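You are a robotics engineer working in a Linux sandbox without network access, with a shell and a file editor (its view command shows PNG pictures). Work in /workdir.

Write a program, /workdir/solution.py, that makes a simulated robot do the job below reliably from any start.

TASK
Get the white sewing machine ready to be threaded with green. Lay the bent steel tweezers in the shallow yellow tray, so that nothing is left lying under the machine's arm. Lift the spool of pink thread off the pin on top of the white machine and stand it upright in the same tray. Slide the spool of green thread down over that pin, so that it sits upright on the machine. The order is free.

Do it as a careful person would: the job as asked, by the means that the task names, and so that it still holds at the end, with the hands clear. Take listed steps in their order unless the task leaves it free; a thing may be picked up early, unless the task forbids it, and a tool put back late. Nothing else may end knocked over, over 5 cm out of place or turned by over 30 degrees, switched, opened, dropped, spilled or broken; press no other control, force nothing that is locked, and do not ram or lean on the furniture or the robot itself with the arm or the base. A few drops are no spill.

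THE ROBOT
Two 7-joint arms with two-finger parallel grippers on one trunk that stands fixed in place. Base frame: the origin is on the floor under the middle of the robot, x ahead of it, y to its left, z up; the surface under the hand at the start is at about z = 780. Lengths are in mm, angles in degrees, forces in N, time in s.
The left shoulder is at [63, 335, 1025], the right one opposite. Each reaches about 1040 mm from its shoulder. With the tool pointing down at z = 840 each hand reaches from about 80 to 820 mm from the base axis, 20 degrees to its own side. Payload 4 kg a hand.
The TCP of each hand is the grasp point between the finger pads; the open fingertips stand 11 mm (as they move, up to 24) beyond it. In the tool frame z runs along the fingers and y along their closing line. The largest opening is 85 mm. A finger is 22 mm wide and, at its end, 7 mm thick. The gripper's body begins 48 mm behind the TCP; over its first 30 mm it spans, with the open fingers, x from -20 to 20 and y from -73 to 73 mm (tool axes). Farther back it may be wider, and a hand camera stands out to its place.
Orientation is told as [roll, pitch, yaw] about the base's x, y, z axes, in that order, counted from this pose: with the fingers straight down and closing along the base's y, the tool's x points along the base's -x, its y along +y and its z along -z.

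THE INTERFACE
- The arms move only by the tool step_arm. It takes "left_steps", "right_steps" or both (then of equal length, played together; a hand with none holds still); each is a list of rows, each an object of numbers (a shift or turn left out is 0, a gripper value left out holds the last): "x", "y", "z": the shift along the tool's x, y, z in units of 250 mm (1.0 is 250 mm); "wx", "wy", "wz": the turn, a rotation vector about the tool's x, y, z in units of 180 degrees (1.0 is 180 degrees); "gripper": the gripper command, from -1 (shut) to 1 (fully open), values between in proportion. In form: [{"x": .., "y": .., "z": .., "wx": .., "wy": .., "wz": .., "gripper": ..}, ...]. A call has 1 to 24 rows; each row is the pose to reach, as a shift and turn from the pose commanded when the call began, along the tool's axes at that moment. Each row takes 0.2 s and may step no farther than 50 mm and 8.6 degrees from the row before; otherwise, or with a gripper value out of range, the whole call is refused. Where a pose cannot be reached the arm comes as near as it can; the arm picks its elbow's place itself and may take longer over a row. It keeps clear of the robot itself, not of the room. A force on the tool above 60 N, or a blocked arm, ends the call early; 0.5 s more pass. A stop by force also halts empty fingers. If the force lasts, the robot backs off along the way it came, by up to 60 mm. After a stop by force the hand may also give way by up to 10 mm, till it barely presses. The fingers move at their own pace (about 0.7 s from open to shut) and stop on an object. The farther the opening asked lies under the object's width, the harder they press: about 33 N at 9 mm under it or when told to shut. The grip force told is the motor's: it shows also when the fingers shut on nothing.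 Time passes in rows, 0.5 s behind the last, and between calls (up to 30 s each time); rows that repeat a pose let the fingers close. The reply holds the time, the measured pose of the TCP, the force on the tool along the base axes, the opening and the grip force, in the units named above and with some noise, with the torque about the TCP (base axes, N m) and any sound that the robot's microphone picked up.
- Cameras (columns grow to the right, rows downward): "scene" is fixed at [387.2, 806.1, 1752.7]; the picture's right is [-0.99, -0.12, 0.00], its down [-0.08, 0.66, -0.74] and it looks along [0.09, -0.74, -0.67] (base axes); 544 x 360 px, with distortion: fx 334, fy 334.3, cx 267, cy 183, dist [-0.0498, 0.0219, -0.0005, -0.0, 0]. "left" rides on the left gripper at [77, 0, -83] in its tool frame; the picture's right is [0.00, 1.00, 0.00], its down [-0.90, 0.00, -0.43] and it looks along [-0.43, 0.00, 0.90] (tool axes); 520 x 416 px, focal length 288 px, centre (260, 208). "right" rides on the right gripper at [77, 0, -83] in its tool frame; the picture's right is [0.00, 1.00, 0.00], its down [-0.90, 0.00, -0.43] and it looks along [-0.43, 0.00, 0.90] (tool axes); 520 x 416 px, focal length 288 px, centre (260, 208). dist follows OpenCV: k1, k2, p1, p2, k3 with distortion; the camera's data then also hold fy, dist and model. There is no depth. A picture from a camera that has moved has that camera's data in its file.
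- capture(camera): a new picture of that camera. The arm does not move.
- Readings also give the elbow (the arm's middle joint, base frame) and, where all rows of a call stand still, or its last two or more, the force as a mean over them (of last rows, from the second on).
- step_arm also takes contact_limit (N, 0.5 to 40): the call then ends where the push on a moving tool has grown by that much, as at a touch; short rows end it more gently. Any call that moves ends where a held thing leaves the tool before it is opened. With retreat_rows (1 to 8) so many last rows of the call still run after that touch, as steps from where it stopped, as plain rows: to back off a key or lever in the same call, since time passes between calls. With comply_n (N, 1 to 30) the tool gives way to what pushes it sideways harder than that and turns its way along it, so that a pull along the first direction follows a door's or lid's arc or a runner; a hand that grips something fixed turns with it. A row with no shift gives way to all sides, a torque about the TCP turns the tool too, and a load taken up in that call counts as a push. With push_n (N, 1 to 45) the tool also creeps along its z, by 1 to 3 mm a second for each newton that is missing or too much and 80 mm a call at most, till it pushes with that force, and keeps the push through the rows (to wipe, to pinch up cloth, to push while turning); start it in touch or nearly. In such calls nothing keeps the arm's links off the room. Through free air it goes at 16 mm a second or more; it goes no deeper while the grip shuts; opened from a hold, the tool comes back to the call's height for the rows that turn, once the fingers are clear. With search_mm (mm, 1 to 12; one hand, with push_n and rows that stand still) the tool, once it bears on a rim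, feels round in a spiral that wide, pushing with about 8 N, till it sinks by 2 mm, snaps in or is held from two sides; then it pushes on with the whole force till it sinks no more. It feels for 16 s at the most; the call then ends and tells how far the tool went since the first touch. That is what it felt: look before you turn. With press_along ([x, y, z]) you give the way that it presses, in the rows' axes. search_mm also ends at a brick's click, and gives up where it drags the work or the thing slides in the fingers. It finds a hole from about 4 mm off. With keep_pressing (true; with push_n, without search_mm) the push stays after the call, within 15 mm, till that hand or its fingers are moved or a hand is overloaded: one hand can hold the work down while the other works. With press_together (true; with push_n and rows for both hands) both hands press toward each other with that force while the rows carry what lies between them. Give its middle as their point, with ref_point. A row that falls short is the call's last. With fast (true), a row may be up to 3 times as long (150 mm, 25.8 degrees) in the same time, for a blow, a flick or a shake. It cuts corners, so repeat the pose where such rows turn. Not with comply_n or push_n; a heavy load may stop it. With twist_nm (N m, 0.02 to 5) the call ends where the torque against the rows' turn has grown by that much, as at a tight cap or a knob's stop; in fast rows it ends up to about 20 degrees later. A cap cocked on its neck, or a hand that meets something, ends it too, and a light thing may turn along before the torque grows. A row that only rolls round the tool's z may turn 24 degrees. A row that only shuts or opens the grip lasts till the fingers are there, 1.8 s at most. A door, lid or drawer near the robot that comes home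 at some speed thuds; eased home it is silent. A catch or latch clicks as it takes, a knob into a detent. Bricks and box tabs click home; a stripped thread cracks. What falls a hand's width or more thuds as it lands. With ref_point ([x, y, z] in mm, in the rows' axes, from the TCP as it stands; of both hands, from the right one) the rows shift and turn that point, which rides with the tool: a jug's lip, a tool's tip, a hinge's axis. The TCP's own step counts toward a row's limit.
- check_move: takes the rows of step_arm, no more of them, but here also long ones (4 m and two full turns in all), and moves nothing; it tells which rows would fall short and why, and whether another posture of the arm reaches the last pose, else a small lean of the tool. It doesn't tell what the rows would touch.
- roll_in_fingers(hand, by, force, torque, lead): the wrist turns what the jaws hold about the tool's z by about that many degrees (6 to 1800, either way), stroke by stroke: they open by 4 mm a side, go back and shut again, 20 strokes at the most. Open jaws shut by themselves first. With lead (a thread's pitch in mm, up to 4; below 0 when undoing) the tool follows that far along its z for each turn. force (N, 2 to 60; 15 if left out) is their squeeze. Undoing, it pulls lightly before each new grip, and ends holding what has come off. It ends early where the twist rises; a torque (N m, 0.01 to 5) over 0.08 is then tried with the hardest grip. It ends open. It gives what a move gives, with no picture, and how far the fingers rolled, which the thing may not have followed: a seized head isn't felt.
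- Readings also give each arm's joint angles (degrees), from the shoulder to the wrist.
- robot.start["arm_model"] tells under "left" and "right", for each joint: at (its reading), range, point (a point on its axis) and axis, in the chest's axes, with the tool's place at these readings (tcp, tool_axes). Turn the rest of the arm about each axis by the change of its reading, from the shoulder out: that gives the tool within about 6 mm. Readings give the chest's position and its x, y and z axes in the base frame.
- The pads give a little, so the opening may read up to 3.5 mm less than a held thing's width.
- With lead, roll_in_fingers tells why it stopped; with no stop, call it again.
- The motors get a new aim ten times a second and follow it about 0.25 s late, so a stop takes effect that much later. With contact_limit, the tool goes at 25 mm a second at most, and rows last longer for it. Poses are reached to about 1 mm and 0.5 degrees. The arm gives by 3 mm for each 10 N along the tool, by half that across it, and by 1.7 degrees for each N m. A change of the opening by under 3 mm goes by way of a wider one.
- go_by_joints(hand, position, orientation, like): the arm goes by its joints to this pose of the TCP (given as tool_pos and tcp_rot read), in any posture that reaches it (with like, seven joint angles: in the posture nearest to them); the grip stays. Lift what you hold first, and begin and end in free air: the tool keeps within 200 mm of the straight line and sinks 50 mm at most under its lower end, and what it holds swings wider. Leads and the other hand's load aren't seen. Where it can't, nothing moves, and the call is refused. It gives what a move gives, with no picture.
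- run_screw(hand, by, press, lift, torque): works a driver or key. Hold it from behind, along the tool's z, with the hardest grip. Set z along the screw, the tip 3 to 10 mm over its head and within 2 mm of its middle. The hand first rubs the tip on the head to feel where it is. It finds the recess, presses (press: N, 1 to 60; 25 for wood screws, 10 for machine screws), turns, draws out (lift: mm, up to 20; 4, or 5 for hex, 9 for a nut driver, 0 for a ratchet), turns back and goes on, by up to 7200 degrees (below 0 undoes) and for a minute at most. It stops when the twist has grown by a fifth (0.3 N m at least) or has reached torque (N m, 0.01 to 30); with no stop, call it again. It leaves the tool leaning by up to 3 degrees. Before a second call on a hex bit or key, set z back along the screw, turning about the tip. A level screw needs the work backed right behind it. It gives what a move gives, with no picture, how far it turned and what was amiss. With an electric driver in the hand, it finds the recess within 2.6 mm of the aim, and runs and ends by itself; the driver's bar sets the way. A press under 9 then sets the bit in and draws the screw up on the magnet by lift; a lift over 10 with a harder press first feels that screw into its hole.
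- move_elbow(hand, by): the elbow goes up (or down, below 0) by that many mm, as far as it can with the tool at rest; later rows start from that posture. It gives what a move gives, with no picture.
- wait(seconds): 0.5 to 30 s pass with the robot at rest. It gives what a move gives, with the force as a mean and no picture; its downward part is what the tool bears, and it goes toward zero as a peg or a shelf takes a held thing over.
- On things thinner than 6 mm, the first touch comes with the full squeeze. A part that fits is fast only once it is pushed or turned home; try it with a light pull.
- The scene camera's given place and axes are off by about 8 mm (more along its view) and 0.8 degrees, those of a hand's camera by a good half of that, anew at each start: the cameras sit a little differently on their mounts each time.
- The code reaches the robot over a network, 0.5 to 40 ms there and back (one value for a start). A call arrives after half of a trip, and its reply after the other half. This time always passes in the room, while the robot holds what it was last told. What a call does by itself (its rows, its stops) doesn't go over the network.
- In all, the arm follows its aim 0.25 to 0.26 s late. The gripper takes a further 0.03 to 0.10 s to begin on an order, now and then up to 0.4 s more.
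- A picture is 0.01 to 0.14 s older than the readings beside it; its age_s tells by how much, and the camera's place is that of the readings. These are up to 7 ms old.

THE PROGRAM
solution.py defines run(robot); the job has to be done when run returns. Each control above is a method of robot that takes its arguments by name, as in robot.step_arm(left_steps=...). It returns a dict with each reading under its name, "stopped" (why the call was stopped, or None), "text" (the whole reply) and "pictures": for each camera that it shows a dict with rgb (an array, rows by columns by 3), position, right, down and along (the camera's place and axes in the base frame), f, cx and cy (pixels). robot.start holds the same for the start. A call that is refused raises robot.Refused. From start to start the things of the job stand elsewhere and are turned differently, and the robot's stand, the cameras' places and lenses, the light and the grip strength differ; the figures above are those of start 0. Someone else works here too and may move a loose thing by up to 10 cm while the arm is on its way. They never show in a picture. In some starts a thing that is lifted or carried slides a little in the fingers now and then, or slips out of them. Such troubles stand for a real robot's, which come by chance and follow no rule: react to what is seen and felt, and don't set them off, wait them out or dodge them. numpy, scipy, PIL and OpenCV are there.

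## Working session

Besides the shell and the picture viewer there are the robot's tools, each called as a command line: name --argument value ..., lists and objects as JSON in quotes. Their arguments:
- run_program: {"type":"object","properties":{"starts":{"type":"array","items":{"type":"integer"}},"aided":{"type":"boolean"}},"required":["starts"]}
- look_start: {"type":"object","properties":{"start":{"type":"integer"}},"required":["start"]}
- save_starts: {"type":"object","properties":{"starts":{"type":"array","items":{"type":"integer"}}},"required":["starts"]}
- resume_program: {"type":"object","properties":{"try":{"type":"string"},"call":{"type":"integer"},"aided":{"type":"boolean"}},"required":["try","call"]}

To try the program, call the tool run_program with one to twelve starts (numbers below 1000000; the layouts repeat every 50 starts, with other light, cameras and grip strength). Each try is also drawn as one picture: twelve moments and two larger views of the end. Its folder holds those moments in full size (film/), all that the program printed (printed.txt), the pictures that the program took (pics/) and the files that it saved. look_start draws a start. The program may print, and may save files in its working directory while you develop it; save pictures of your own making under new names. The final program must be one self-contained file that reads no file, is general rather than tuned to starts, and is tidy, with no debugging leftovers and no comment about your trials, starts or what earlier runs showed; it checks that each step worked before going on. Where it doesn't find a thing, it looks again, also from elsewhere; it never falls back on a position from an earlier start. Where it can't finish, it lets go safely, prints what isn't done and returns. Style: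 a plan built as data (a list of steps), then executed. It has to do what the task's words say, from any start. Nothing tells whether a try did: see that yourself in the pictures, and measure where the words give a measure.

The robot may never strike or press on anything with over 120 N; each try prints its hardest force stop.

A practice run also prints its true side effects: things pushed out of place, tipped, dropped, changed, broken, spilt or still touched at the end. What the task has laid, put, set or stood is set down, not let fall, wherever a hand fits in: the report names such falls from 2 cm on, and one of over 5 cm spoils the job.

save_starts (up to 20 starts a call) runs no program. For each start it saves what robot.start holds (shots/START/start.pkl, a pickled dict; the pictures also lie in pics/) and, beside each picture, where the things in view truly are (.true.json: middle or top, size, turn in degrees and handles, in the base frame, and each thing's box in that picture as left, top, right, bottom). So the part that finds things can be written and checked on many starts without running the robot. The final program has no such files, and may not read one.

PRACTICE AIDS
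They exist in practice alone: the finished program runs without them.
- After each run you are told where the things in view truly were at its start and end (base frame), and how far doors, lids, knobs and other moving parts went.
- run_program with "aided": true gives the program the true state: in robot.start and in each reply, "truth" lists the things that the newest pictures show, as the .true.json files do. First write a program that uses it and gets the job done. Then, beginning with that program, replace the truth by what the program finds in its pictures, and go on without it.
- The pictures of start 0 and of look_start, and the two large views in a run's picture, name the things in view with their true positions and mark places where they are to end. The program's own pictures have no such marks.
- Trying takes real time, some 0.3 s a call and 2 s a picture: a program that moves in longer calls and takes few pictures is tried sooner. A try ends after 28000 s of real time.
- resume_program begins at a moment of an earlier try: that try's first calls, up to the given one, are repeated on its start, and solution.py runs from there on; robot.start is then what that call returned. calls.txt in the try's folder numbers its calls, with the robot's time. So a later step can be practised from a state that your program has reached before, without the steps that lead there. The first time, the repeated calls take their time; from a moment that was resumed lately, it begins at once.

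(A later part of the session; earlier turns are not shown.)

View /workdir/pics/m_scene_0.png

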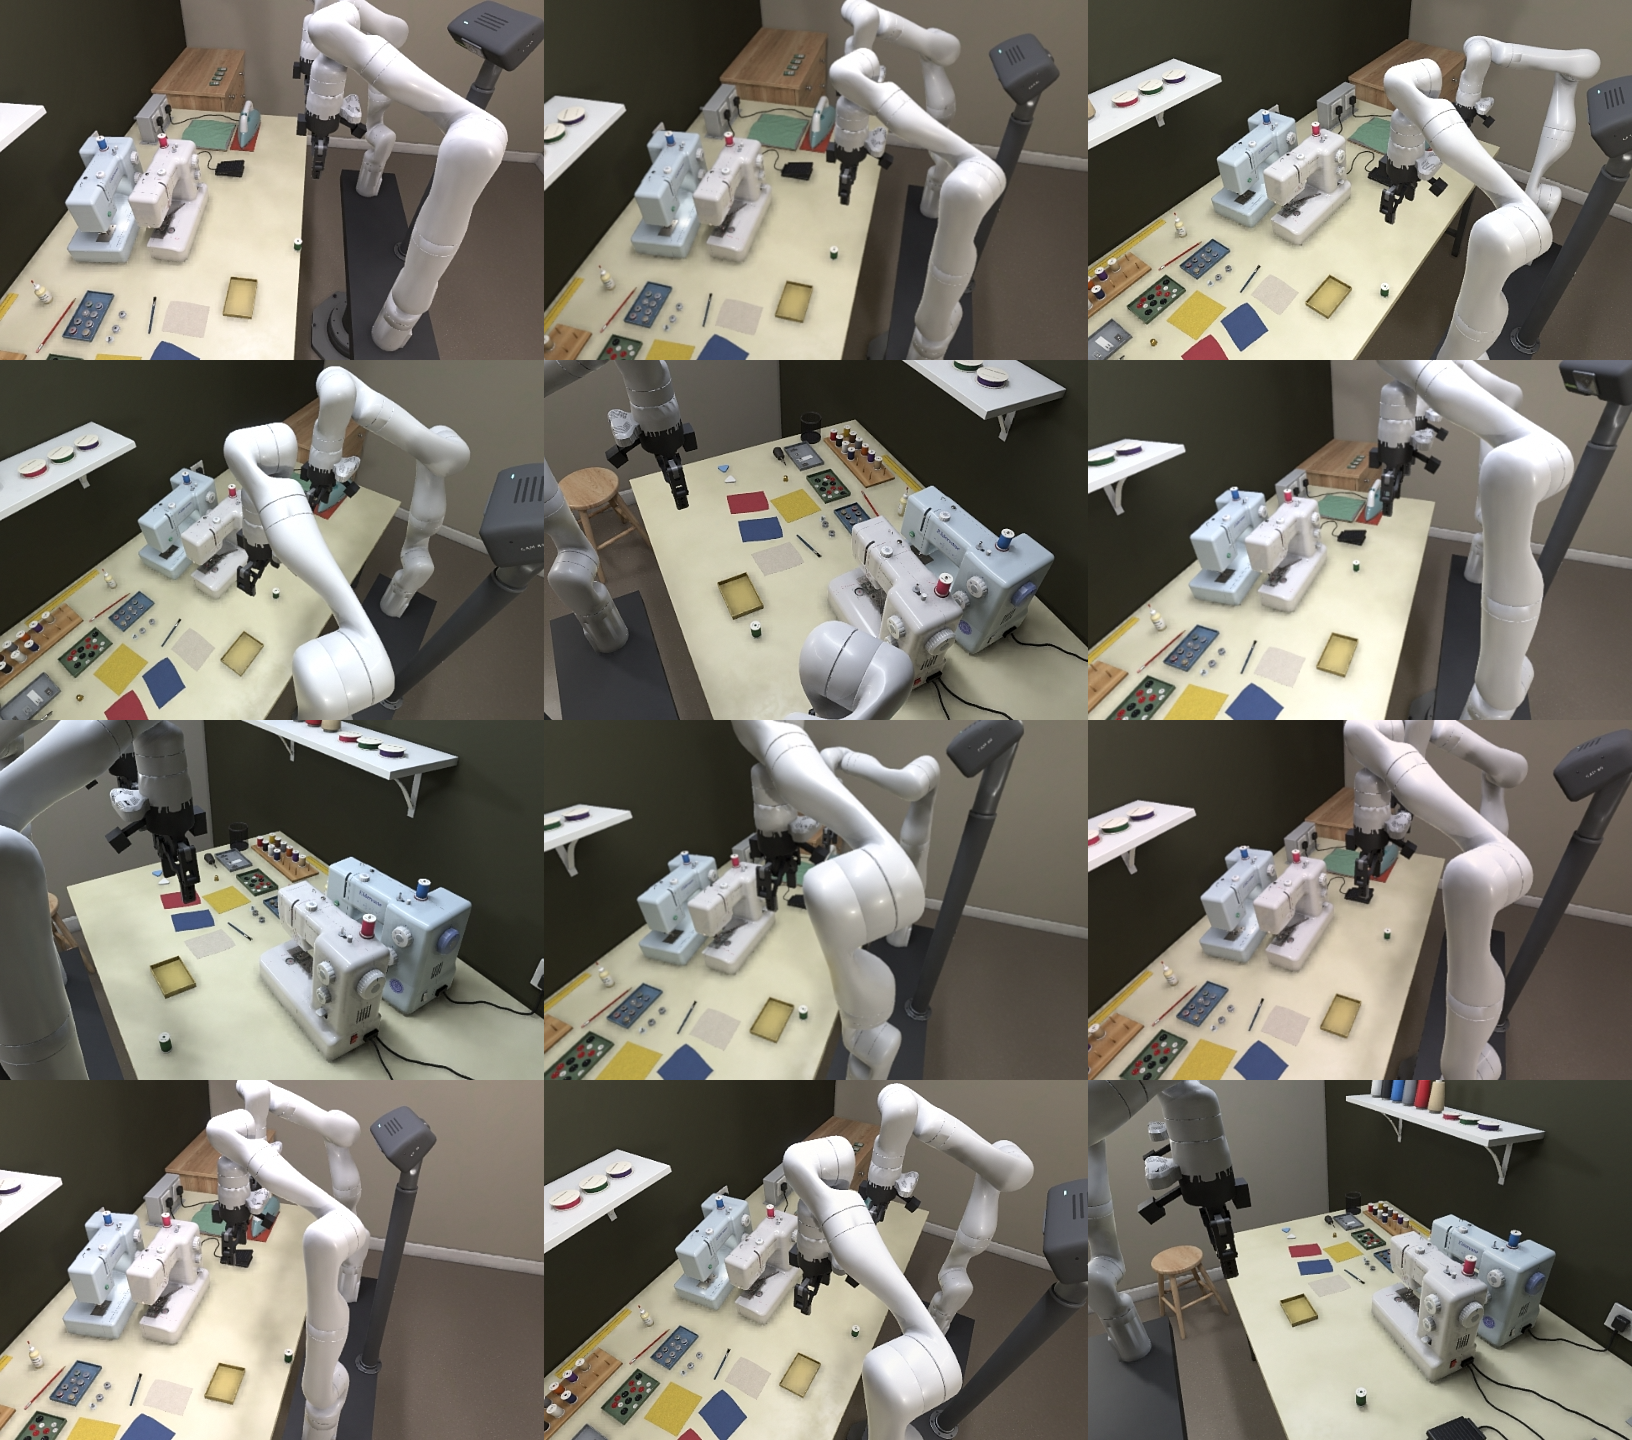

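View /workdir/pics/m_right_0.png

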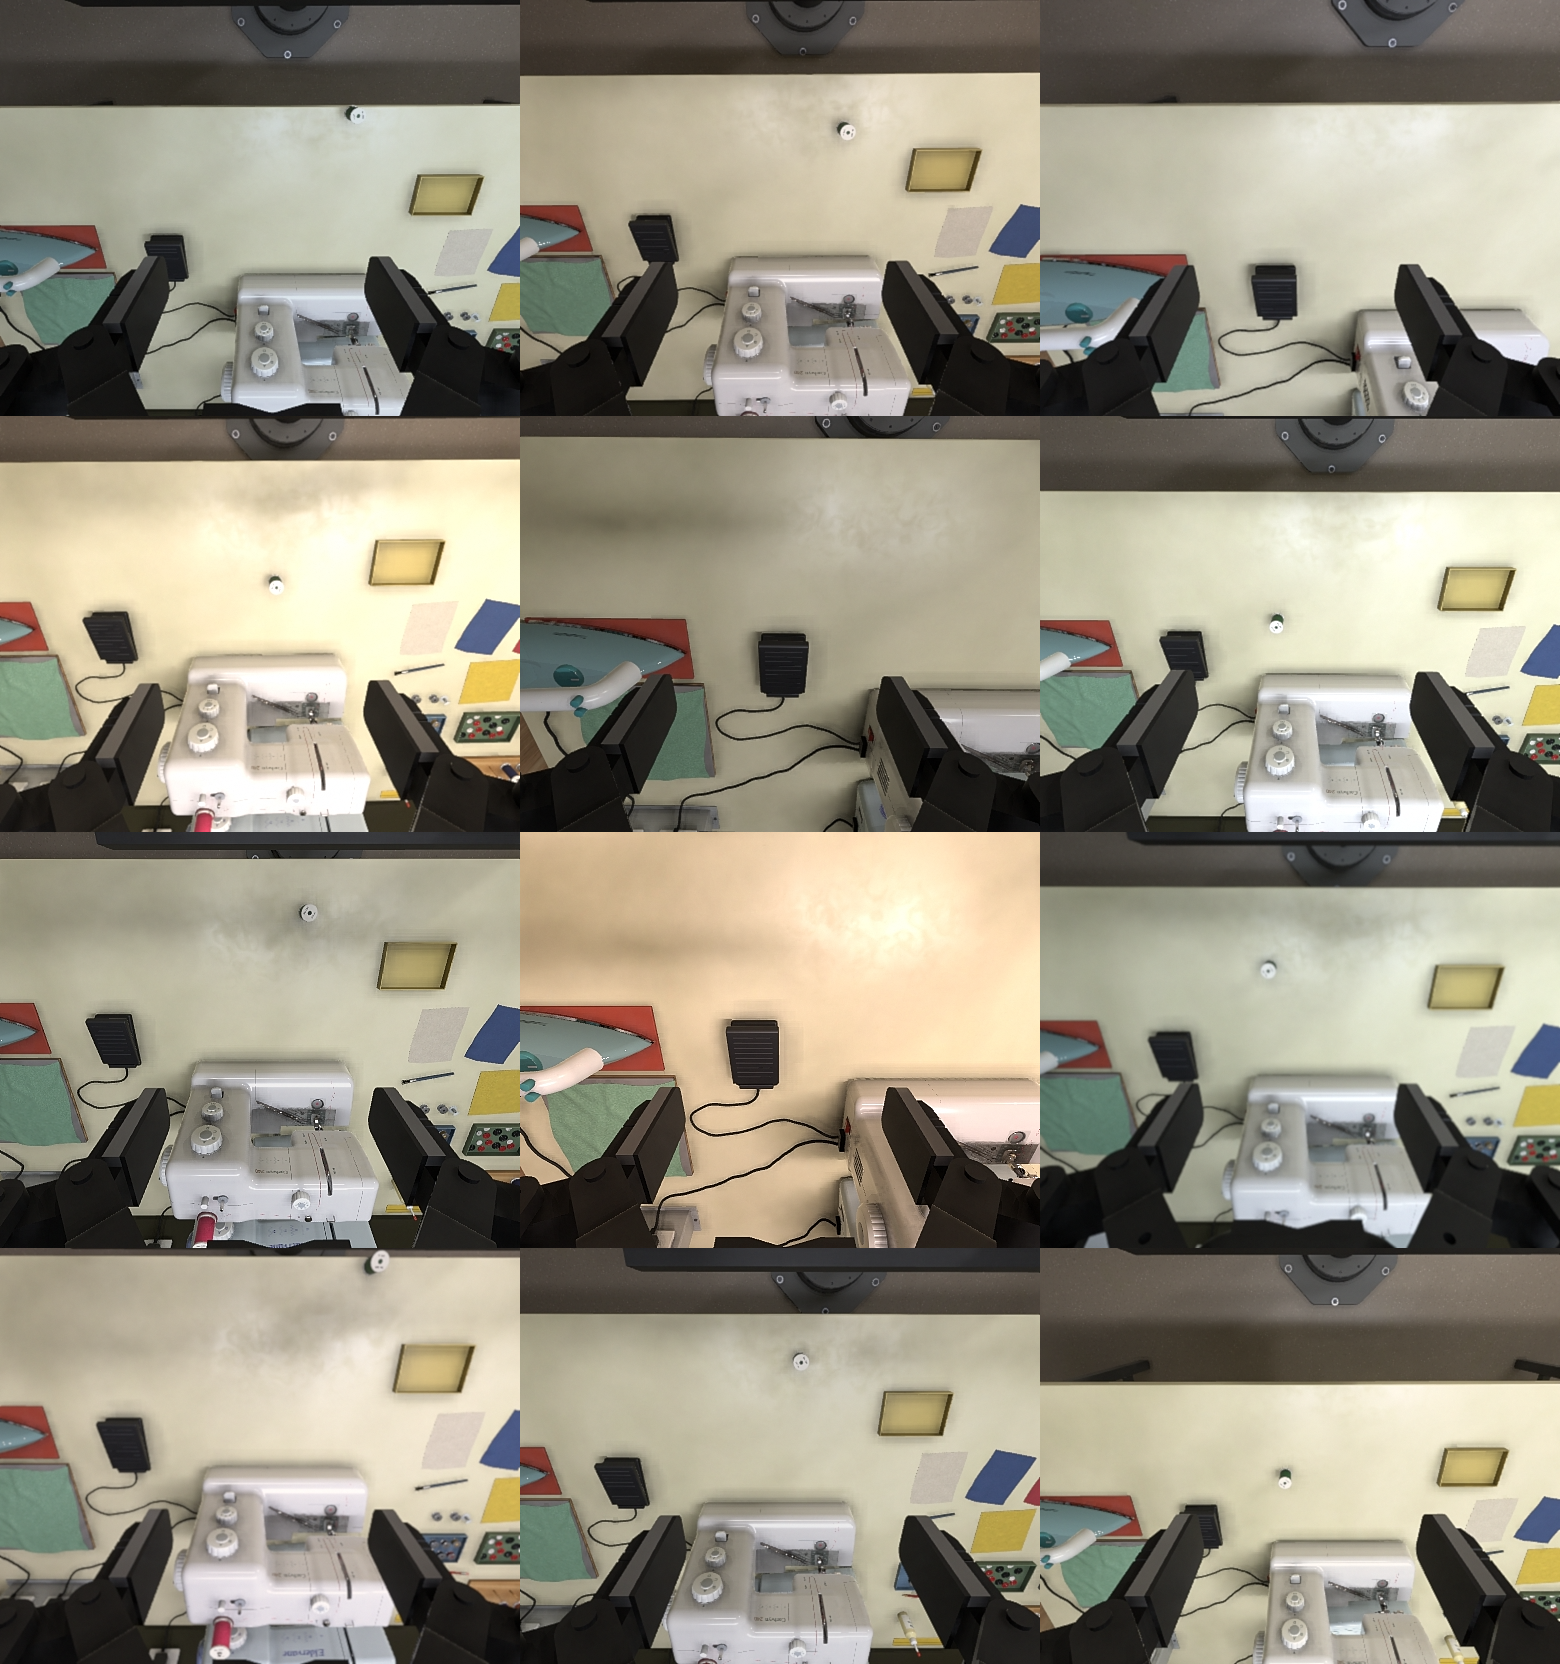

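```bash
cd /workdir; cat > z.py <<'E'
import pickle,numpy as np,cv2
from PIL import Image
def g(i,c): return pickle.load(open(f'shots/{i}/start.pkl','rb'))['pictures'][c]['rgb']
def z(im,x,y,w,h,s): return cv2.resize(im[y:y+h,x:x+w],None,fx=s,fy=s,interpolation=cv2.INTER_CUBIC)
a=z(g(6,'scene'),90,10,150,180,4); b=z(g(11,'scene'),30,30,150,180,4)
c=z(g(6,'right'),230,230,120,90,5); d=z(g(6,'scene'),250,140,200,150,3)
Image.fromarray(np.vstack([np.hstack([a,b]),np.hstack([c,d])])).save('pics/z.png')
E
python3 z.py
```

```text
(no output)
```

View /workdir/pics/z.png

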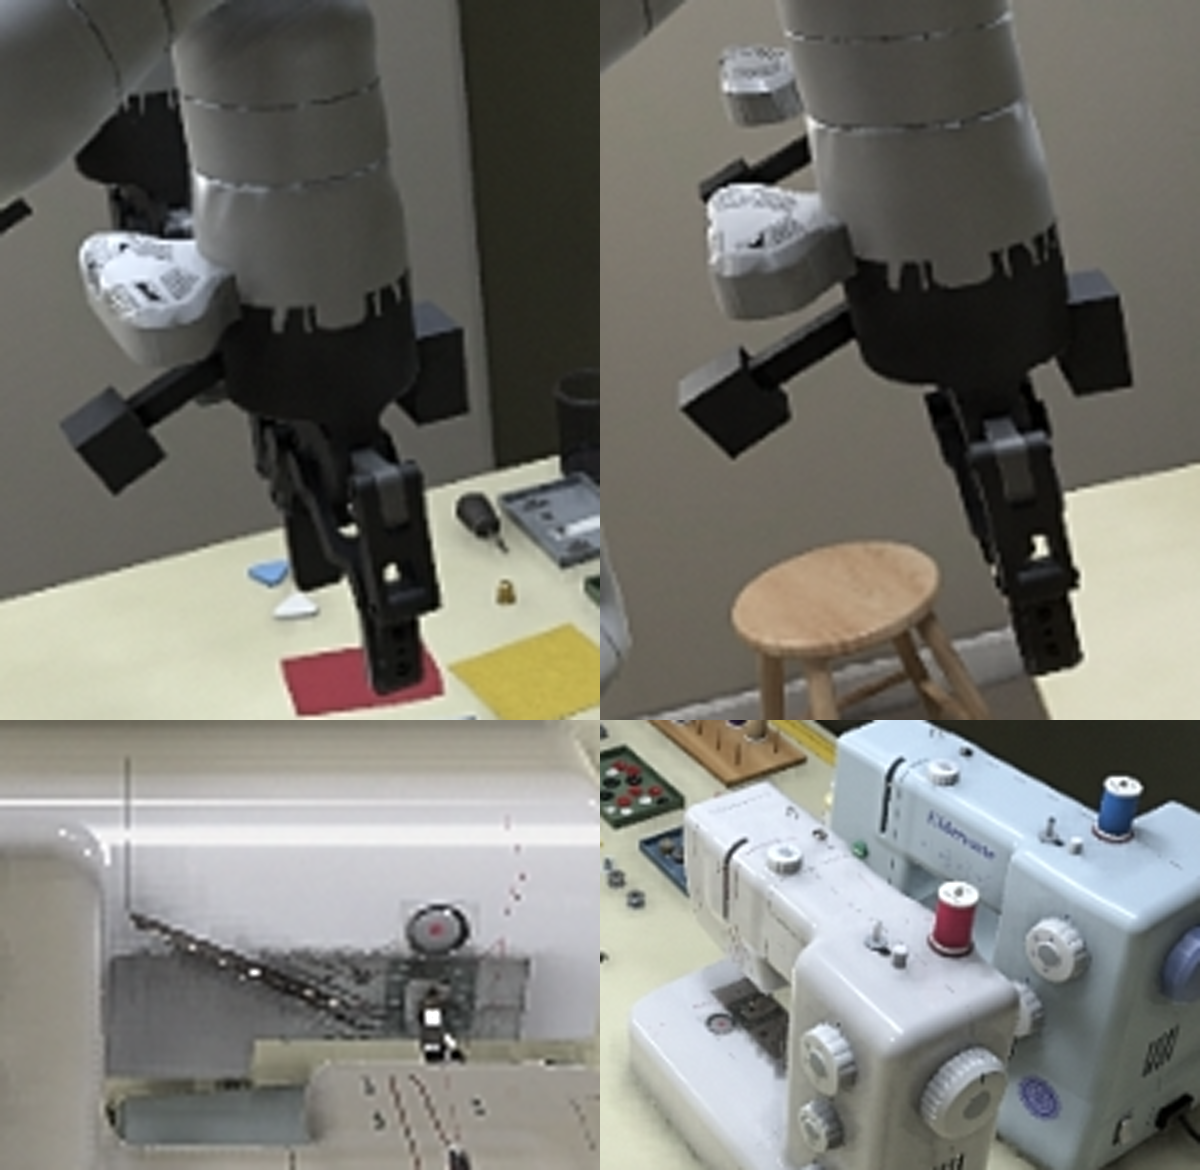

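```bash
mkdir -p /workdir/dev; cd /workdir; cat > dev/lib0.py <<'E'
import numpy as np, cv2, pickle
from scipy.spatial.transform import Rotation as Rot
R0=np.diag([-1.,1,-1])
def rot_of(rpy): return Rot.from_euler('xyz',rpy,degrees=True).as_matrix()@R0
def rpy_of(R):
    import warnings
    with warnings.catch_warnings():
        warnings.simplefilter('ignore')
        return Rot.from_matrix(R@R0.T).as_euler('xyz',degrees=True).tolist()
def aim(yaw,dip,top=True,roll=0):
    a,d=np.radians([yaw,dip])
    z=np.array([np.cos(a)*np.cos(d),np.sin(a)*np.cos(d),-np.sin(d)])
    x=np.array([np.cos(a)*np.sin(d),np.sin(a)*np.sin(d),np.cos(d)])*(1 if top else -1)
    return np.column_stack([x,np.cross(z,x),z])@Rot.from_euler('z',roll,degrees=True).as_matrix()
CAM=np.array([77,0,-83.])
class Arm:
    def __init__(s,robot,side):
        s.robot=robot; s.side=side; s.r=robot.start
    @property
    def p(s): return np.array(s.r[s.side+'_tool_pos'],float)
    @property
    def R(s): return rot_of(s.r[s.side+'_tcp_rot'])
    @property
    def q(s): return np.array(s.r[s.side+'_joint angles'],float)
    def rows(s,p,R,step=40,turn=7.5,grip=None):
        d=s.R.T@(np.array(p)-s.p); w=Rot.from_matrix(s.R.T@R).as_rotvec(degrees=True)
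        n=int(max(1,np.ceil(np.linalg.norm(d)/step),np.ceil(np.linalg.norm(w)/turn)))
        return d,w,n
    def move(s,p,R=None,step=40,grip=None,**kw):
        if R is None: R=s.R
        for it in range(6):
            d,w,n=s.rows(p,R,step)
            rows=[]
            for i in range(1,min(n,24)+1):
                a=d*i/n/250; b=w*i/n/180
                row=dict(zip(['x','y','z','wx','wy','wz'],map(float,[*a,*b])))
                if grip is not None: row['gripper']=grip
                rows.append(row)
            s.r=s.robot.step_arm(**{s.side+'_steps':rows},**kw)
            if s.r['stopped']: print('STOP',s.r['stopped']); break
            if n<=24: break
        print(s.side,'move',np.round(p),'err',np.round(s.p-p,1),round(Rot.from_matrix(s.R.T@R).magnitude()*57.3,1),'q',s.q,'F',s.r[s.side+'_ft_force'],'t',s.r['clock'])
    def joints(s,p,R,like=None):
        kw={} if like is None else dict(like=[float(v) for v in like])
        s.r=s.robot.go_by_joints(hand=s.side,position=[float(v) for v in p],orientation=rpy_of(R),**kw)
        print(s.side,'joints',np.round(p),'err',np.round(s.p-p,1),'q',s.q,'t',s.r['clock'])
    def grip(s,gap):
        s.r=s.robot.step_arm(**{s.side+'_steps':[{'gripper':gap/42.5-1}]})
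        print('grip',gap,s.r[s.side+'_finger_gap'],s.r[s.side+'_gripper_force'])
    def look(s):
        r=s.robot.capture(camera=s.side); return r['pictures'][s.side]
def view(target,yaw,dip,dist):
    """tool pose (camera on top) whose camera axis hits target from dist; dip is that of the camera axis"""
    R=aim(yaw,dip-25.57); along=R@np.array([-.4317,0,.902])
    return np.array(target)-along*dist-R@CAM,R
def truth(r,name):
    t=r['truth']; t=t['things'] if isinstance(t,dict) else t
    return [o for o in t if o['name']==name]
E
cat > dev/e1.py <<'E'
def run(robot):
    s=robot.start
    print(type(s['truth']))
    pin=np.array(truth(s,'front machine spool pin')[0]['top'])
    R=Arm(robot,'right'); L=Arm(robot,'left')
    L.move([330,400,1269])
    print(L.r.keys(), L.r['pictures'].keys()); print(L.r['text'])
    R.r=L.r
    tw=pin+[-34,130,-206]
    p,Ro=view(pin+[-45,100,-120],20,45,420)
    R.joints(p,Ro); R.look(); print(R.r['text'])
    for tgt,yaw,dip,dist in [(tw,10,45,260),(tw,0,42,200),(tw,-20,45,220),(tw,25,45,220),(tw,0,70,300),(tw+[0,0,100],0,30,330),(pin+[0,0,20],0,40,220),(pin+[0,0,20],20,40,160),(pin+[-40,60,0],10,80,270)]:
        p,Ro=view(tgt,yaw,dip,dist); R.move(p,Ro); R.look()
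    robot.capture(camera='scene')
E
cat dev/lib0.py dev/e1.py > solution.py
python3 - <<'E'
exec(open('dev/lib0.py').read())
pin=np.array([702,-255,1071.]);tw=pin+[-34,130,-206]
for tgt,yaw,dip,dist in [(pin+[-45,100,-120],20,45,420),(tw,10,45,260),(tw,0,42,200),(tw,-20,45,220),(tw,25,45,220),(tw,0,70,300),(tw+[0,0,100],0,30,330),(pin+[0,0,20],0,40,220),(pin+[0,0,20],20,40,160),(pin+[-40,60,0],10,80,270)]:
    p,R=view(tgt,yaw,dip,dist); print(np.round(p-pin),np.round(p+R@CAM-pin),np.round(p-R[:,2]*310))
E
```

```text
[-275.   16.   77.] [-324.   -2.  177.] [ 153. -339. 1251.]
[-163.  107. -122.] [-215.   98.  -22.] [ 251. -199. 1052.]
[-125.  130. -169.] [-183.  130.  -72.] [ 280. -125.  989.]
[-131.  165. -151.] [-180.  183.  -50.] [ 297.   10. 1023.]
[-127.   87. -151.] [-175.   64.  -50.] [ 310. -292. 1023.]
[-131.  130.  -37.] [-137.  130.   76.] [ 349. -125. 1251.]
[-243.  130.  -24.] [-320.  130.   59.] [ 150. -125. 1071.]
[-107.    0.   66.] [-169.    0.  161.] [ 294. -255. 1214.]
[-58. -21.  28.] [-115.  -42.  123.] [ 362. -379. 1176.]
[-100.   49.  154.] [-86.  52. 266.] [ 424. -237. 1477.]
```

```bash
cd /workdir; sed -i 's/(tw,25,45,220)/(tw,20,45,250)/' dev/e1.py; cat dev/lib0.py dev/e1.py > solution.py
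```

```text
(no output)
```

run_program --starts '[6]' --aided true

```text
start 6: the program ran to its end; ended at 24 s after 22 calls; force stops 0; side effects: none; picture: runs/003_start6/film.png
truly, at the start (base frame, mm): bent tweezers middle [668.0, -126.0, 865.0], turned 62.0 degrees; empty parts tray top [370.0, 130.0, 782.0], turned -90.0 degrees; thread spool middle [702.0, -255.0, 1093.0], turned 96.0 degrees; thread spool middle [274.0, -88.0, 801.0], turned 149.0 degrees; front machine spool pin top [702.0, -255.0, 1071.0], turned -90.0 degrees; front machine stitch dial middle [596.0, -258.0, 1010.0], turned to 0.0 degrees (shut 0.0, open 180.0); front machine bobbin winder middle [656.0, -228.0, 1076.0], slid to 0.0 (shut 0.0, open 10.0); front machine tension dial middle [658.0, -112.0, 1073.0], turned to 80.0 degrees (shut 0.0, open 200.0); front machine stitch length dial middle [596.0, -258.0, 944.0], turned to 40.0 degrees (shut 0.0, open 120.0)
truly, at the end (base frame, mm): empty parts tray top [370.0, 130.0, 782.0], turned -90.0 degrees; thread spool middle [702.0, -255.0, 1093.0], turned 96.0 degrees; thread spool middle [274.0, -88.0, 801.0], turned 149.0 degrees; front machine spool pin top [702.0, -255.0, 1071.0], turned -90.0 degrees; front machine bobbin winder middle [656.0, -228.0, 1076.0], slid to 0.0 (shut 0.0, open 10.0); thread from the spool middle [695.0, -162.0, 1071.0]; front machine tension dial middle [658.0, -112.0, 1073.0], turned to 80.0 degrees (shut 0.0, open 200.0); front machine stitch dial middle [596.0, -258.0, 1010.0], turned to 0.0 degrees (shut 0.0, open 180.0); front machine handwheel middle [666.0, -328.0, 1000.0], turned to -0.0 degrees (shut 0.0, open 360.0); front machine stitch length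 dial middle [596.0, -258.0, 944.0], turned to 40.0 degrees (shut 0.0, open 120.0); rear machine bobbin winder middle [860.0, -191.0, 1073.0], slid to 0.0 (shut 0.0, open 10.0); rear machine stitch dial middle [823.0, -249.0, 1008.0], turned to 0.0 degrees (shut 0.0, open 180.0); sewing machine middle [657.0, -152.0, 949.0], turned -90.0 degrees; rear machine tension dial middle [850.0, -75.0, 1073.0], turned to 80.0 degrees (shut 0.0, open 200.0); thread spool middle [908.0, -213.0, 1093.0], turned 65.0 degrees; front machine reverse lever middle [595.0, -258.0, 890.0], slid to -0.0 (shut 0.0, open 13.0)
truly, parts that move: front machine stitch dial turns from 0 (shut) to 180 (open) degrees: 0 at the start, 0 to 0 on the way, 0 at the end; front machine bobbin winder slides from 0 (shut) to 10 (open) mm: 0 at the start, 0 to 0 on the way, 0 at the end; front machine tension dial turns from 0 (shut) to 200 (open) degrees: 80 at the start, 80 to 80 on the way, 80 at the end; front machine stitch length dial turns from 0 (shut) to 120 (open) degrees: 40 at the start, 40 to 40 on the way, 40 at the end; front machine handwheel turns from 0 (shut) to 360 (open) degrees: -0 at the start, -0 to -0 on the way, -0 at the end; front machine reverse lever slides from 0 (shut) to 13 (open) mm: -0 at the start, -0 to -0 on the way, -0 at the end; tweezers leg turns from 0 (shut) to 3 (open) degrees: -0 at the start, -0 to -0 on the way, -0 at the end; front machine power switch turns from 0 (shut) to 24 (open) degrees: -0 at the start, -0 to -0 on the way, -0 at the end
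9]
left_elbow: [55.5, 432.5, 1432.4]
right_tool_pos: [335.9, -169.4, 1269.4]
right_tcp_rot: [0.0, 0.0, 0.0]
right_ft_force: [-0.5, 0.4, 0.1]
right_wrist_torque: [0.0, -0.01, -0.01]
right_finger_gap: 85.1
right_gripper_force: 0.1
right_joint angles: [26.1, 4.9, -4.6, 59.7, 0.4, 115.4, 149.5]
right_elbow: [92.5, -318.4, 1444.6]
left joints allow a turn about the tool's z of: [0.0, -360.0]
chest position: [0.1, -0.3, 1024.7]
chest axes: [[1.0, 0.0, 0.0], [0.0, 1.0, 0.0001], [0.0, -0.0001, 1.0]]
right joints [ 427. -239. 1148.] err [-0.4 -0.4  0.3] q [-46.8 -28.4 -19.5 144.1 -96.5  50.  109.1] t 9.5
clock: 9.5
left_tool_pos: [331.1, 399.8, 1269.2]
left_tcp_rot: [0.0, 0.0, 0.0]
left_ft_force: [-0.3, 0.2, 0.6]
left_wrist_torque: [-0.02, -0.02, 0.02]
left_finger_gap: 85.3
left_gripper_force: 0.1
left_joint angles: [81.2, -14.6, 69.5, 67.1, 15.4, 117.2, 174.9]
left_elbow: [55.9, 435.5, 1433.3]
right_tool_pos: [427.0, -239.0, 1148.1]
right_tcp_rot: [0.1, 70.5, -159.8]
right_ft_force: [0.3, 0.2, -0.5]
right_wrist_torque: [0.01, 0.02, 0.01]
right_finger_gap: 85.1
right_gripper_force: 0.0
right_joint angles: [-46.8, -28.4, -19.5, 144.1, -96.5, 50.0, 109.1]
right_elbow: [-81.2, -186.8, 1394.8]
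chest position: [0.0, -0.2, 1024.7]
chest axes: [[1.0, 0.0, 0.0], [0.0, 1.0, 0.0], [0.0, 0.0, 1.0]]
right move [ 539. -148.  949.] err [-106.3  -86.8  191.8] 9.5 q [-63.4 -31.2 -28.8 145.  -97.8  59.7 109.5] F [0.4, -0.8, -0.8] t 10.8
right move [ 577. -125.  902.] err [-143.4 -109.1  236.7] 19.8 q [-71.2 -33.4 -31.5 145.1 -97.1  65.7 109.1] F [-0.3, -0.1, -0.6] t 11.9
right move [571. -90. 920.] err [-133.6 -141.1  214.9] 38.6 q [-85.9 -40.6 -34.9 144.7 -95.3  78.6 105.4] F [0.0, 0.6, 0.0] t 13.2
right move [ 551. -167.  942.] err [-108.2  -60.8  187.4] 1.5 q [-85.3 -39.6 -37.7 145.2 -97.8  76.1 106.8] F [0.3, -0.5, 0.4] t 13.9
right move [ 571. -125. 1034.] err [ 0.   0.8 -1.9] 0.4 q [-95.1 -60.9 -70.9 110.3 -82.4  58.   38.6] F [0.8, 0.0, 0.9] t 15.8
right move [ 459. -125. 1047.] err [26.1 -0.3 -4.5] 9.5 q [ -76.2  -85.3  -63.3  141.2 -124.2   48.7   58.8] F [-0.9, -0.5, 0.7] t 17.4
right move [ 595. -255. 1137.] err [ 1.2 -0.6 -0.2] 0.3 q [-108.7  -64.3  -60.   131.1 -124.6   69.6   80.7] F [0.2, 0.3, 0.3] t 19.7
right move [ 644. -276. 1099.] err [1.8 0.2 1.2] 0.3 q [-136.8  -58.6  -80.   125.  -132.    98.6  103.2] F [0.0, 0.2, 1.3] t 21.8
right move [ 602. -206. 1225.] err [-1.3 -1.8 -2. ] 0.5 q [-124.2  -49.2  -56.5   74.1  -79.1  101.    42.4] F [0.3, 1.1, -0.2] t 23.5
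```

```bash
cd /workdir; ls runs/003_start6 runs/003_start6/pics; cat runs/003_start6/calls.txt | cut -c1-200 | head -8; head -c 1200 runs/003_start6/printed.txt; cat > mont.py <<'E'
import sys,glob,numpy as np
from PIL import Image, ImageDraw
def mont(files,out,cols=3,scale=1):
    ims=[]
    for f in files:
        im=Image.open(f).convert('RGB').resize((int(520*scale),int(416*scale)),Image.BICUBIC); ImageDraw.Draw(im).text((3,3),'/'.join(f.split('/')[-3::2]),fill=(255,0,255)); ims.append(np.array(im))
    while len(ims)%cols: ims.append(ims[0]*0)
    Image.fromarray(np.vstack([np.hstack(ims[r:r+cols]) for r in range(0,len(ims),cols)])).save(out)
if __name__=='__main__':
    mont(sys.argv[3:],'pics/m.png',int(sys.argv[1]),float(sys.argv[2]))
E
```

```text
runs/003_start6:
calls.txt
film
film.png
pics
printed.txt
solution.py

runs/003_start6/pics:
000_left.json
000_left.png
000_right.json
000_right.png
000_scene.json
000_scene.png
004_right.json
004_right.png
006_right.json
006_right.png
008_right.json
008_right.png
010_right.json
010_right.png
012_right.json
012_right.png
015_right.json
015_right.png
017_right.json
017_right.png
019_right.json
019_right.png
022_right.json
022_right.png
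024_right.json
024_right.png
025_scene.json
025_scene.png
1 3.9 s step_arm
2 9.5 s go_by_joints
3 9.5 s capture
4 10.8 s step_arm
5 10.9 s capture
6 11.9 s step_arm
7 11.9 s capture
8 13.2 s step_arm
<class 'list'>
left move [ 330  400 1269] err [ 1.4  0.2 -0.1] 0.2 q [ 81.5 -14.8  69.8  67.1  15.4 117.3 174.9] F [0.7, -0.7, 0.9] t 3.9
dict_keys(['stopped', 'text', 'clock', 'left_tool_pos', 'left_tcp_rot', 'left_ft_force', 'left_wrist_torque', 'left_finger_gap', 'left_gripper_force', 'left_joint angles', 'left_elbow', 'right_tool_pos', 'right_tcp_rot', 'right_ft_force', 'right_wrist_torque', 'right_finger_gap', 'right_gripper_force', 'right_joint angles', 'right_elbow', "left joints allow a turn about the tool's z of", 'chest position', 'chest axes', 'truth', 'pictures']) dict_keys([])
clock: 3.9
left_tool_pos: [331.4, 400.2, 1268.9]
left_tcp_rot: [-0.2, 0.0, -0.1]
left_ft_force: [0.7, -0.7, 0.9]
left_wrist_torque: [0.04, 0.03, -0.03]
left_finger_gap: 85.3
left_gripper_force: 0.1
left_joint angles: [81.5, -14.8, 69.8, 67.1, 15.4, 117.3, 174.9]
left_elbow: [55.5, 432.5, 1432.4]
right_tool_pos: [335.9, -169.4, 1269.4]
right_tcp_rot: [0.0, 0.0, 0.0]
right_ft_force: [-0.5, 0.4, 0.1]
right_wrist_torque: [0.0, -0.01, -0.01]
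right_finger_gap: 85.1
right_gripper_force: 0.1
right_joint angles: [26.1, 4.9, -4.6, 59.7, 0.4, 115.4, 149.5]
right_elbow: [92.5, -318.4, 1444.6]
left joints all
```

```bash
cd /workdir; python3 mont.py 3 1 runs/003_start6/pics/0{04,06,10,12,15,17,19,22,24}_right.png
```

```text
(no output)
```

View /workdir/pics/m.png

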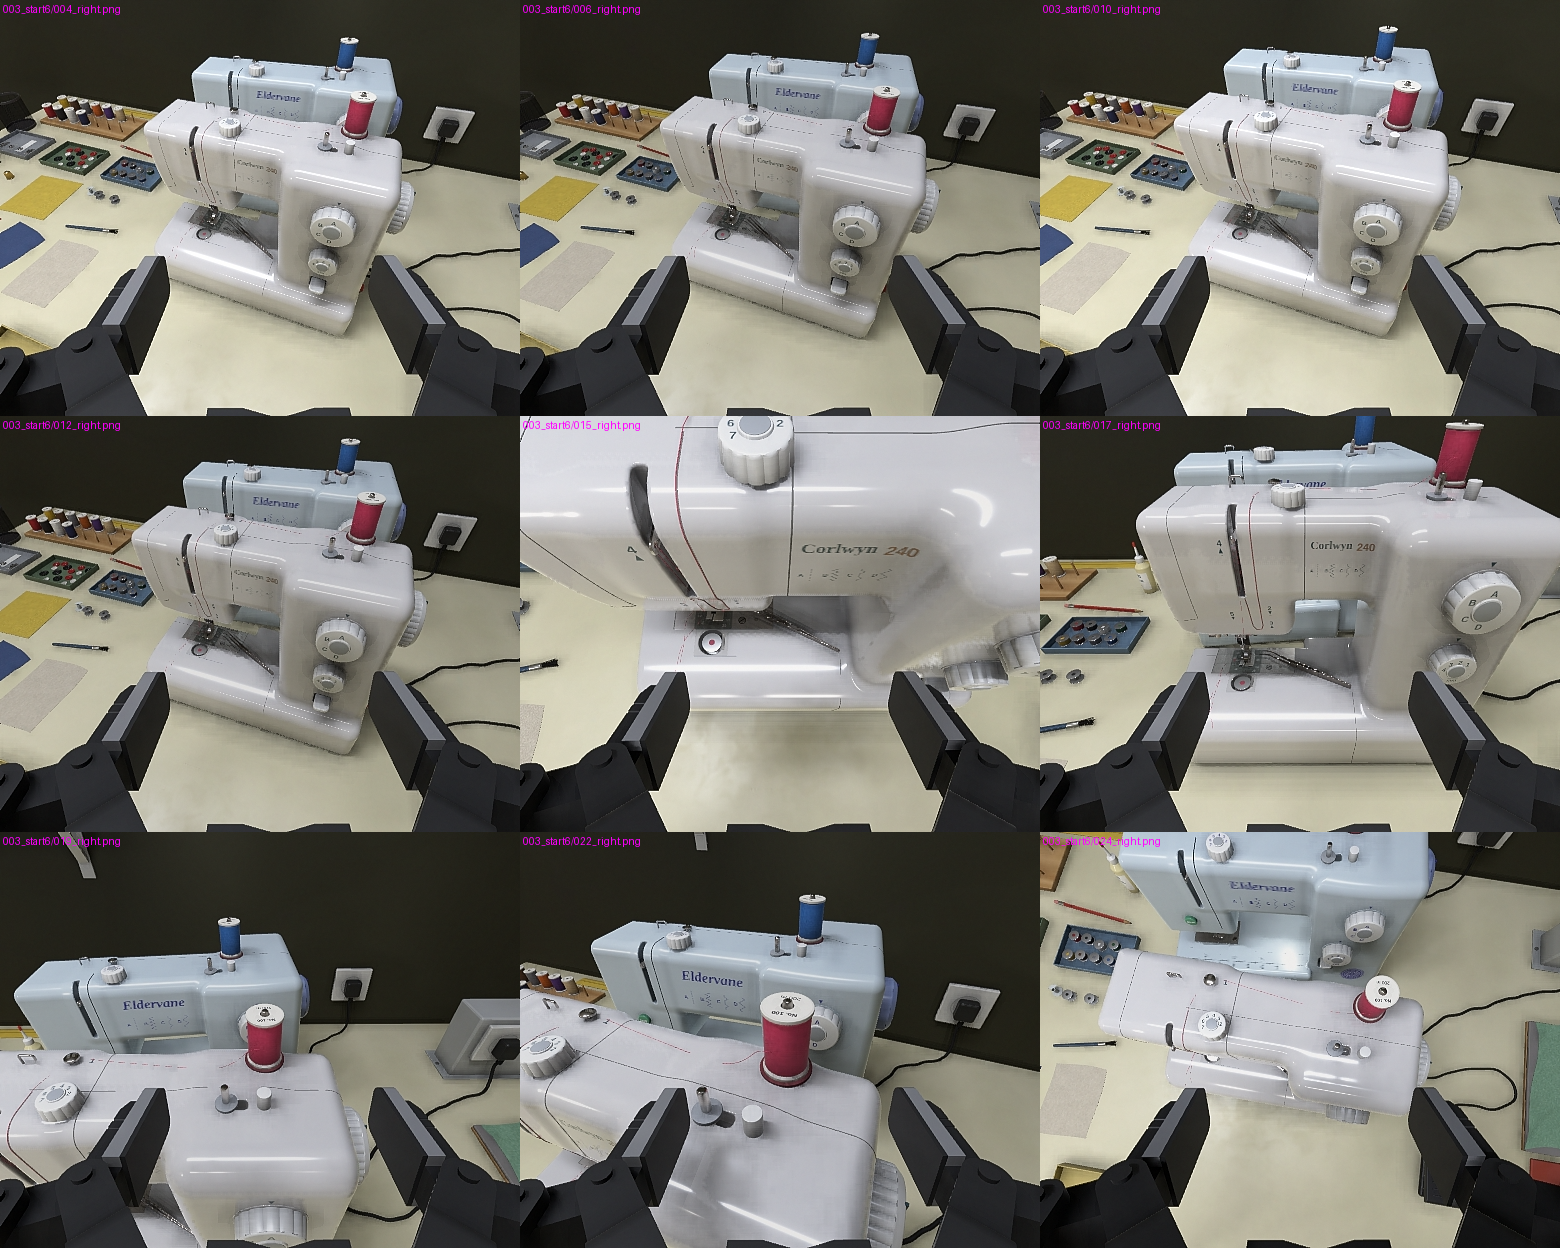

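```bash
cd /workdir; cat > vt.py <<'E'
import json,numpy as np,cv2
from PIL import Image
def load(f):
    c=json.load(open(f.replace('.png','.json')))
    c={k:(np.array(v) if isinstance(v,list) else v) for k,v in c.items()}
    c['rgb']=np.array(Image.open(f).convert('RGB')); return c
def proj(c,P):
    d=np.atleast_2d(P)-c['position']; z=d@c['along']
    return np.stack([c['cx']+c['f']*(d@c['right'])/z,c['cy']+c['f']*(d@c['down'])/z],-1)
def ray(c,u,v):
    d=c['along']+c['right']*(u-c['cx'])/c['f']+c['down']*(v-c['cy'])/c['f']; return d/np.linalg.norm(d)
def onplane(c,u,v,axis,val):
    d=ray(c,u,v); return c['position']+d*(val-c['position'][axis])/d[axis]
def tri(obs):
    A=np.zeros((3,3));b=np.zeros(3)
    for c,u,v in obs:
        d=ray(c,u,v);M=np.eye(3)-np.outer(d,d);A+=M;b+=M@c['position']
    P=np.linalg.solve(A,b); return P,[np.round(proj(c,P)[0]-[u,v],1).tolist() for c,u,v in obs]
def crop(c,x,y,w,h,s,pts=(),grid=20):
    im=cv2.resize(c['rgb'][y:y+h,x:x+w],None,fx=s,fy=s,interpolation=cv2.INTER_CUBIC).copy()
    if grid:
      for u in range(-(-x//grid)*grid,x+w,grid):
        X=int((u-x+.5)*s); cv2.line(im,(X,0),(X,8),(255,0,255),1); cv2.putText(im,str(u),(X-10,20),0,.4,(255,0,255))
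      for v in range(-(-y//grid)*grid,y+h,grid):
        Y=int((v-y+.5)*s); cv2.line(im,(0,Y),(8,Y),(255,0,255),1); cv2.putText(im,str(v),(10,Y+4),0,.4,(255,0,255))
    for P in pts:
        u,v=proj(c,P)[0]; cv2.drawMarker(im,(int((u-x+.5)*s),int((v-y+.5)*s)),(0,255,0),cv2.MARKER_CROSS,8)
    return im
def save(im,f='pics/z.png'): Image.fromarray(im).save(f)
E
python3 - <<'E'
from vt import *
d='runs/003_start6/pics/'
t=np.array([668,-126,865.]);a=np.array([np.cos(np.radians(62)),np.sin(np.radians(62)),0])
pts=[t,t+64*a,t-64*a]
A=crop(load(d+'017_right.png'),140,160,240,160,5,pts);B=crop(load(d+'015_right.png'),140,150,240,130,5,pts)
save(np.vstack([A,B]))
E
```

```text
(no output)
```

View /workdir/pics/z.png

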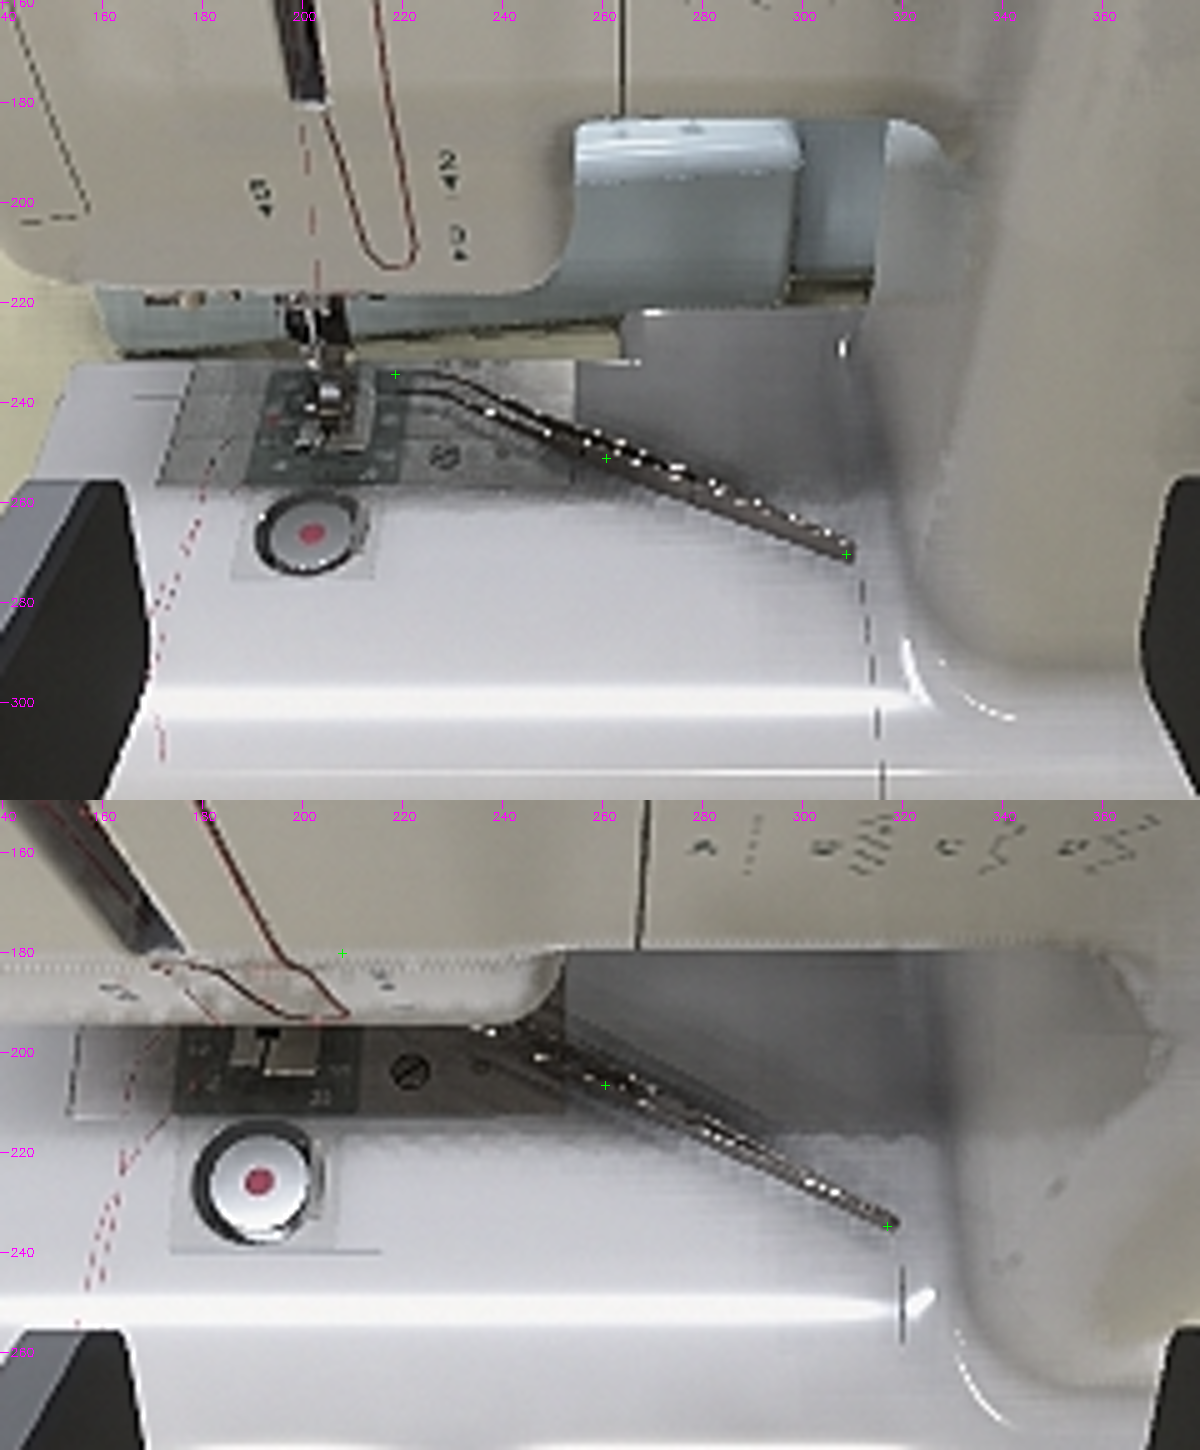

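```bash
cd /workdir; python3 - <<'E'
from vt import *
np.set_printoptions(precision=1,suppress=True)
d='runs/003_start6/pics/'
A=load(d+'017_right.png');B=load(d+'015_right.png')
pin=np.array([702,-255,0.])
print(A['position']-pin,B['position']-pin)
def T(n,a,b):
    P,e=tri([(A,*a),(B,*b)]);print(n,P-pin,e)
T('seam bottom',(264,183),(267,179))
T('slot bottom',(202,180),(172,179))
T('thread loop',(218,213),(200,193))
T('head corner',(245,217),(240,194))
T('red dot',(202,266.5),(191.5,226))
T('screw',(228.5,251),(221.5,204))
T('handle end',(310,270),(319,234))
for n,p in dict(pillar_foot=(320,270),pillarfront=(345,294),bedrear=(240,231.5),bedrear2=(290,222),bedfront=(240,300),foot=(215,249),tip1=(219,238),bend=(229,234)).items(): print(n,onplane(A,*p,2,859)-pin)
for n,p in dict(pillar_foot=(330,230),pillarfront=(355,268),foot=(202,204)).items(): print(n,onplane(B,*p,2,859)-pin)
save(np.vstack([crop(A,80,0,440,250,3),crop(B,80,0,440,200,3)]))
E
```

```text
[-278.7  129.1 1136.8] [-136.   130.5 1145.8]
seam bottom [-60.3 125.8 986.8] [[0.1, -0.0], [-0.1, 0.0]]
slot bottom [-62.8 181.9 991.9] [[-0.0, -0.0], [0.1, 0.0]]
thread loop [-51.6 174.4 943.5] [[-1.1, -0.2], [1.5, 0.1]]
head corner [-48.9 145.7 935.3] [[-0.0, -0.0], [0.0, 0.0]]
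red dot [-53.2 200.7 858.8] [[0.0, 0.0], [-0.0, -0.0]]
screw [-29.4 170.4 860.3] [[-0.1, -0.0], [0.1, 0.0]]
handle end [-63.1  70.6 864.5] [[0.3, -0.0], [-0.3, 0.0]]
pillar_foot [-58.9  57.7 859. ]
pillarfront [-92.2  35.2 859. ]
bedrear [  7.7 157.6 859. ]
bedrear2 [ 27.1  86.9 859. ]
bedfront [-99.7 151.8 859. ]
foot [-24.7 188.3 859. ]
tip1 [ -4.8 185.3 859. ]
bend [  2.8 172.4 859. ]
pillar_foot [-57.4  57.4 859. ]
pillarfront [-96.2  35.9 859. ]
foot [-28.9 191.4 859. ]
```

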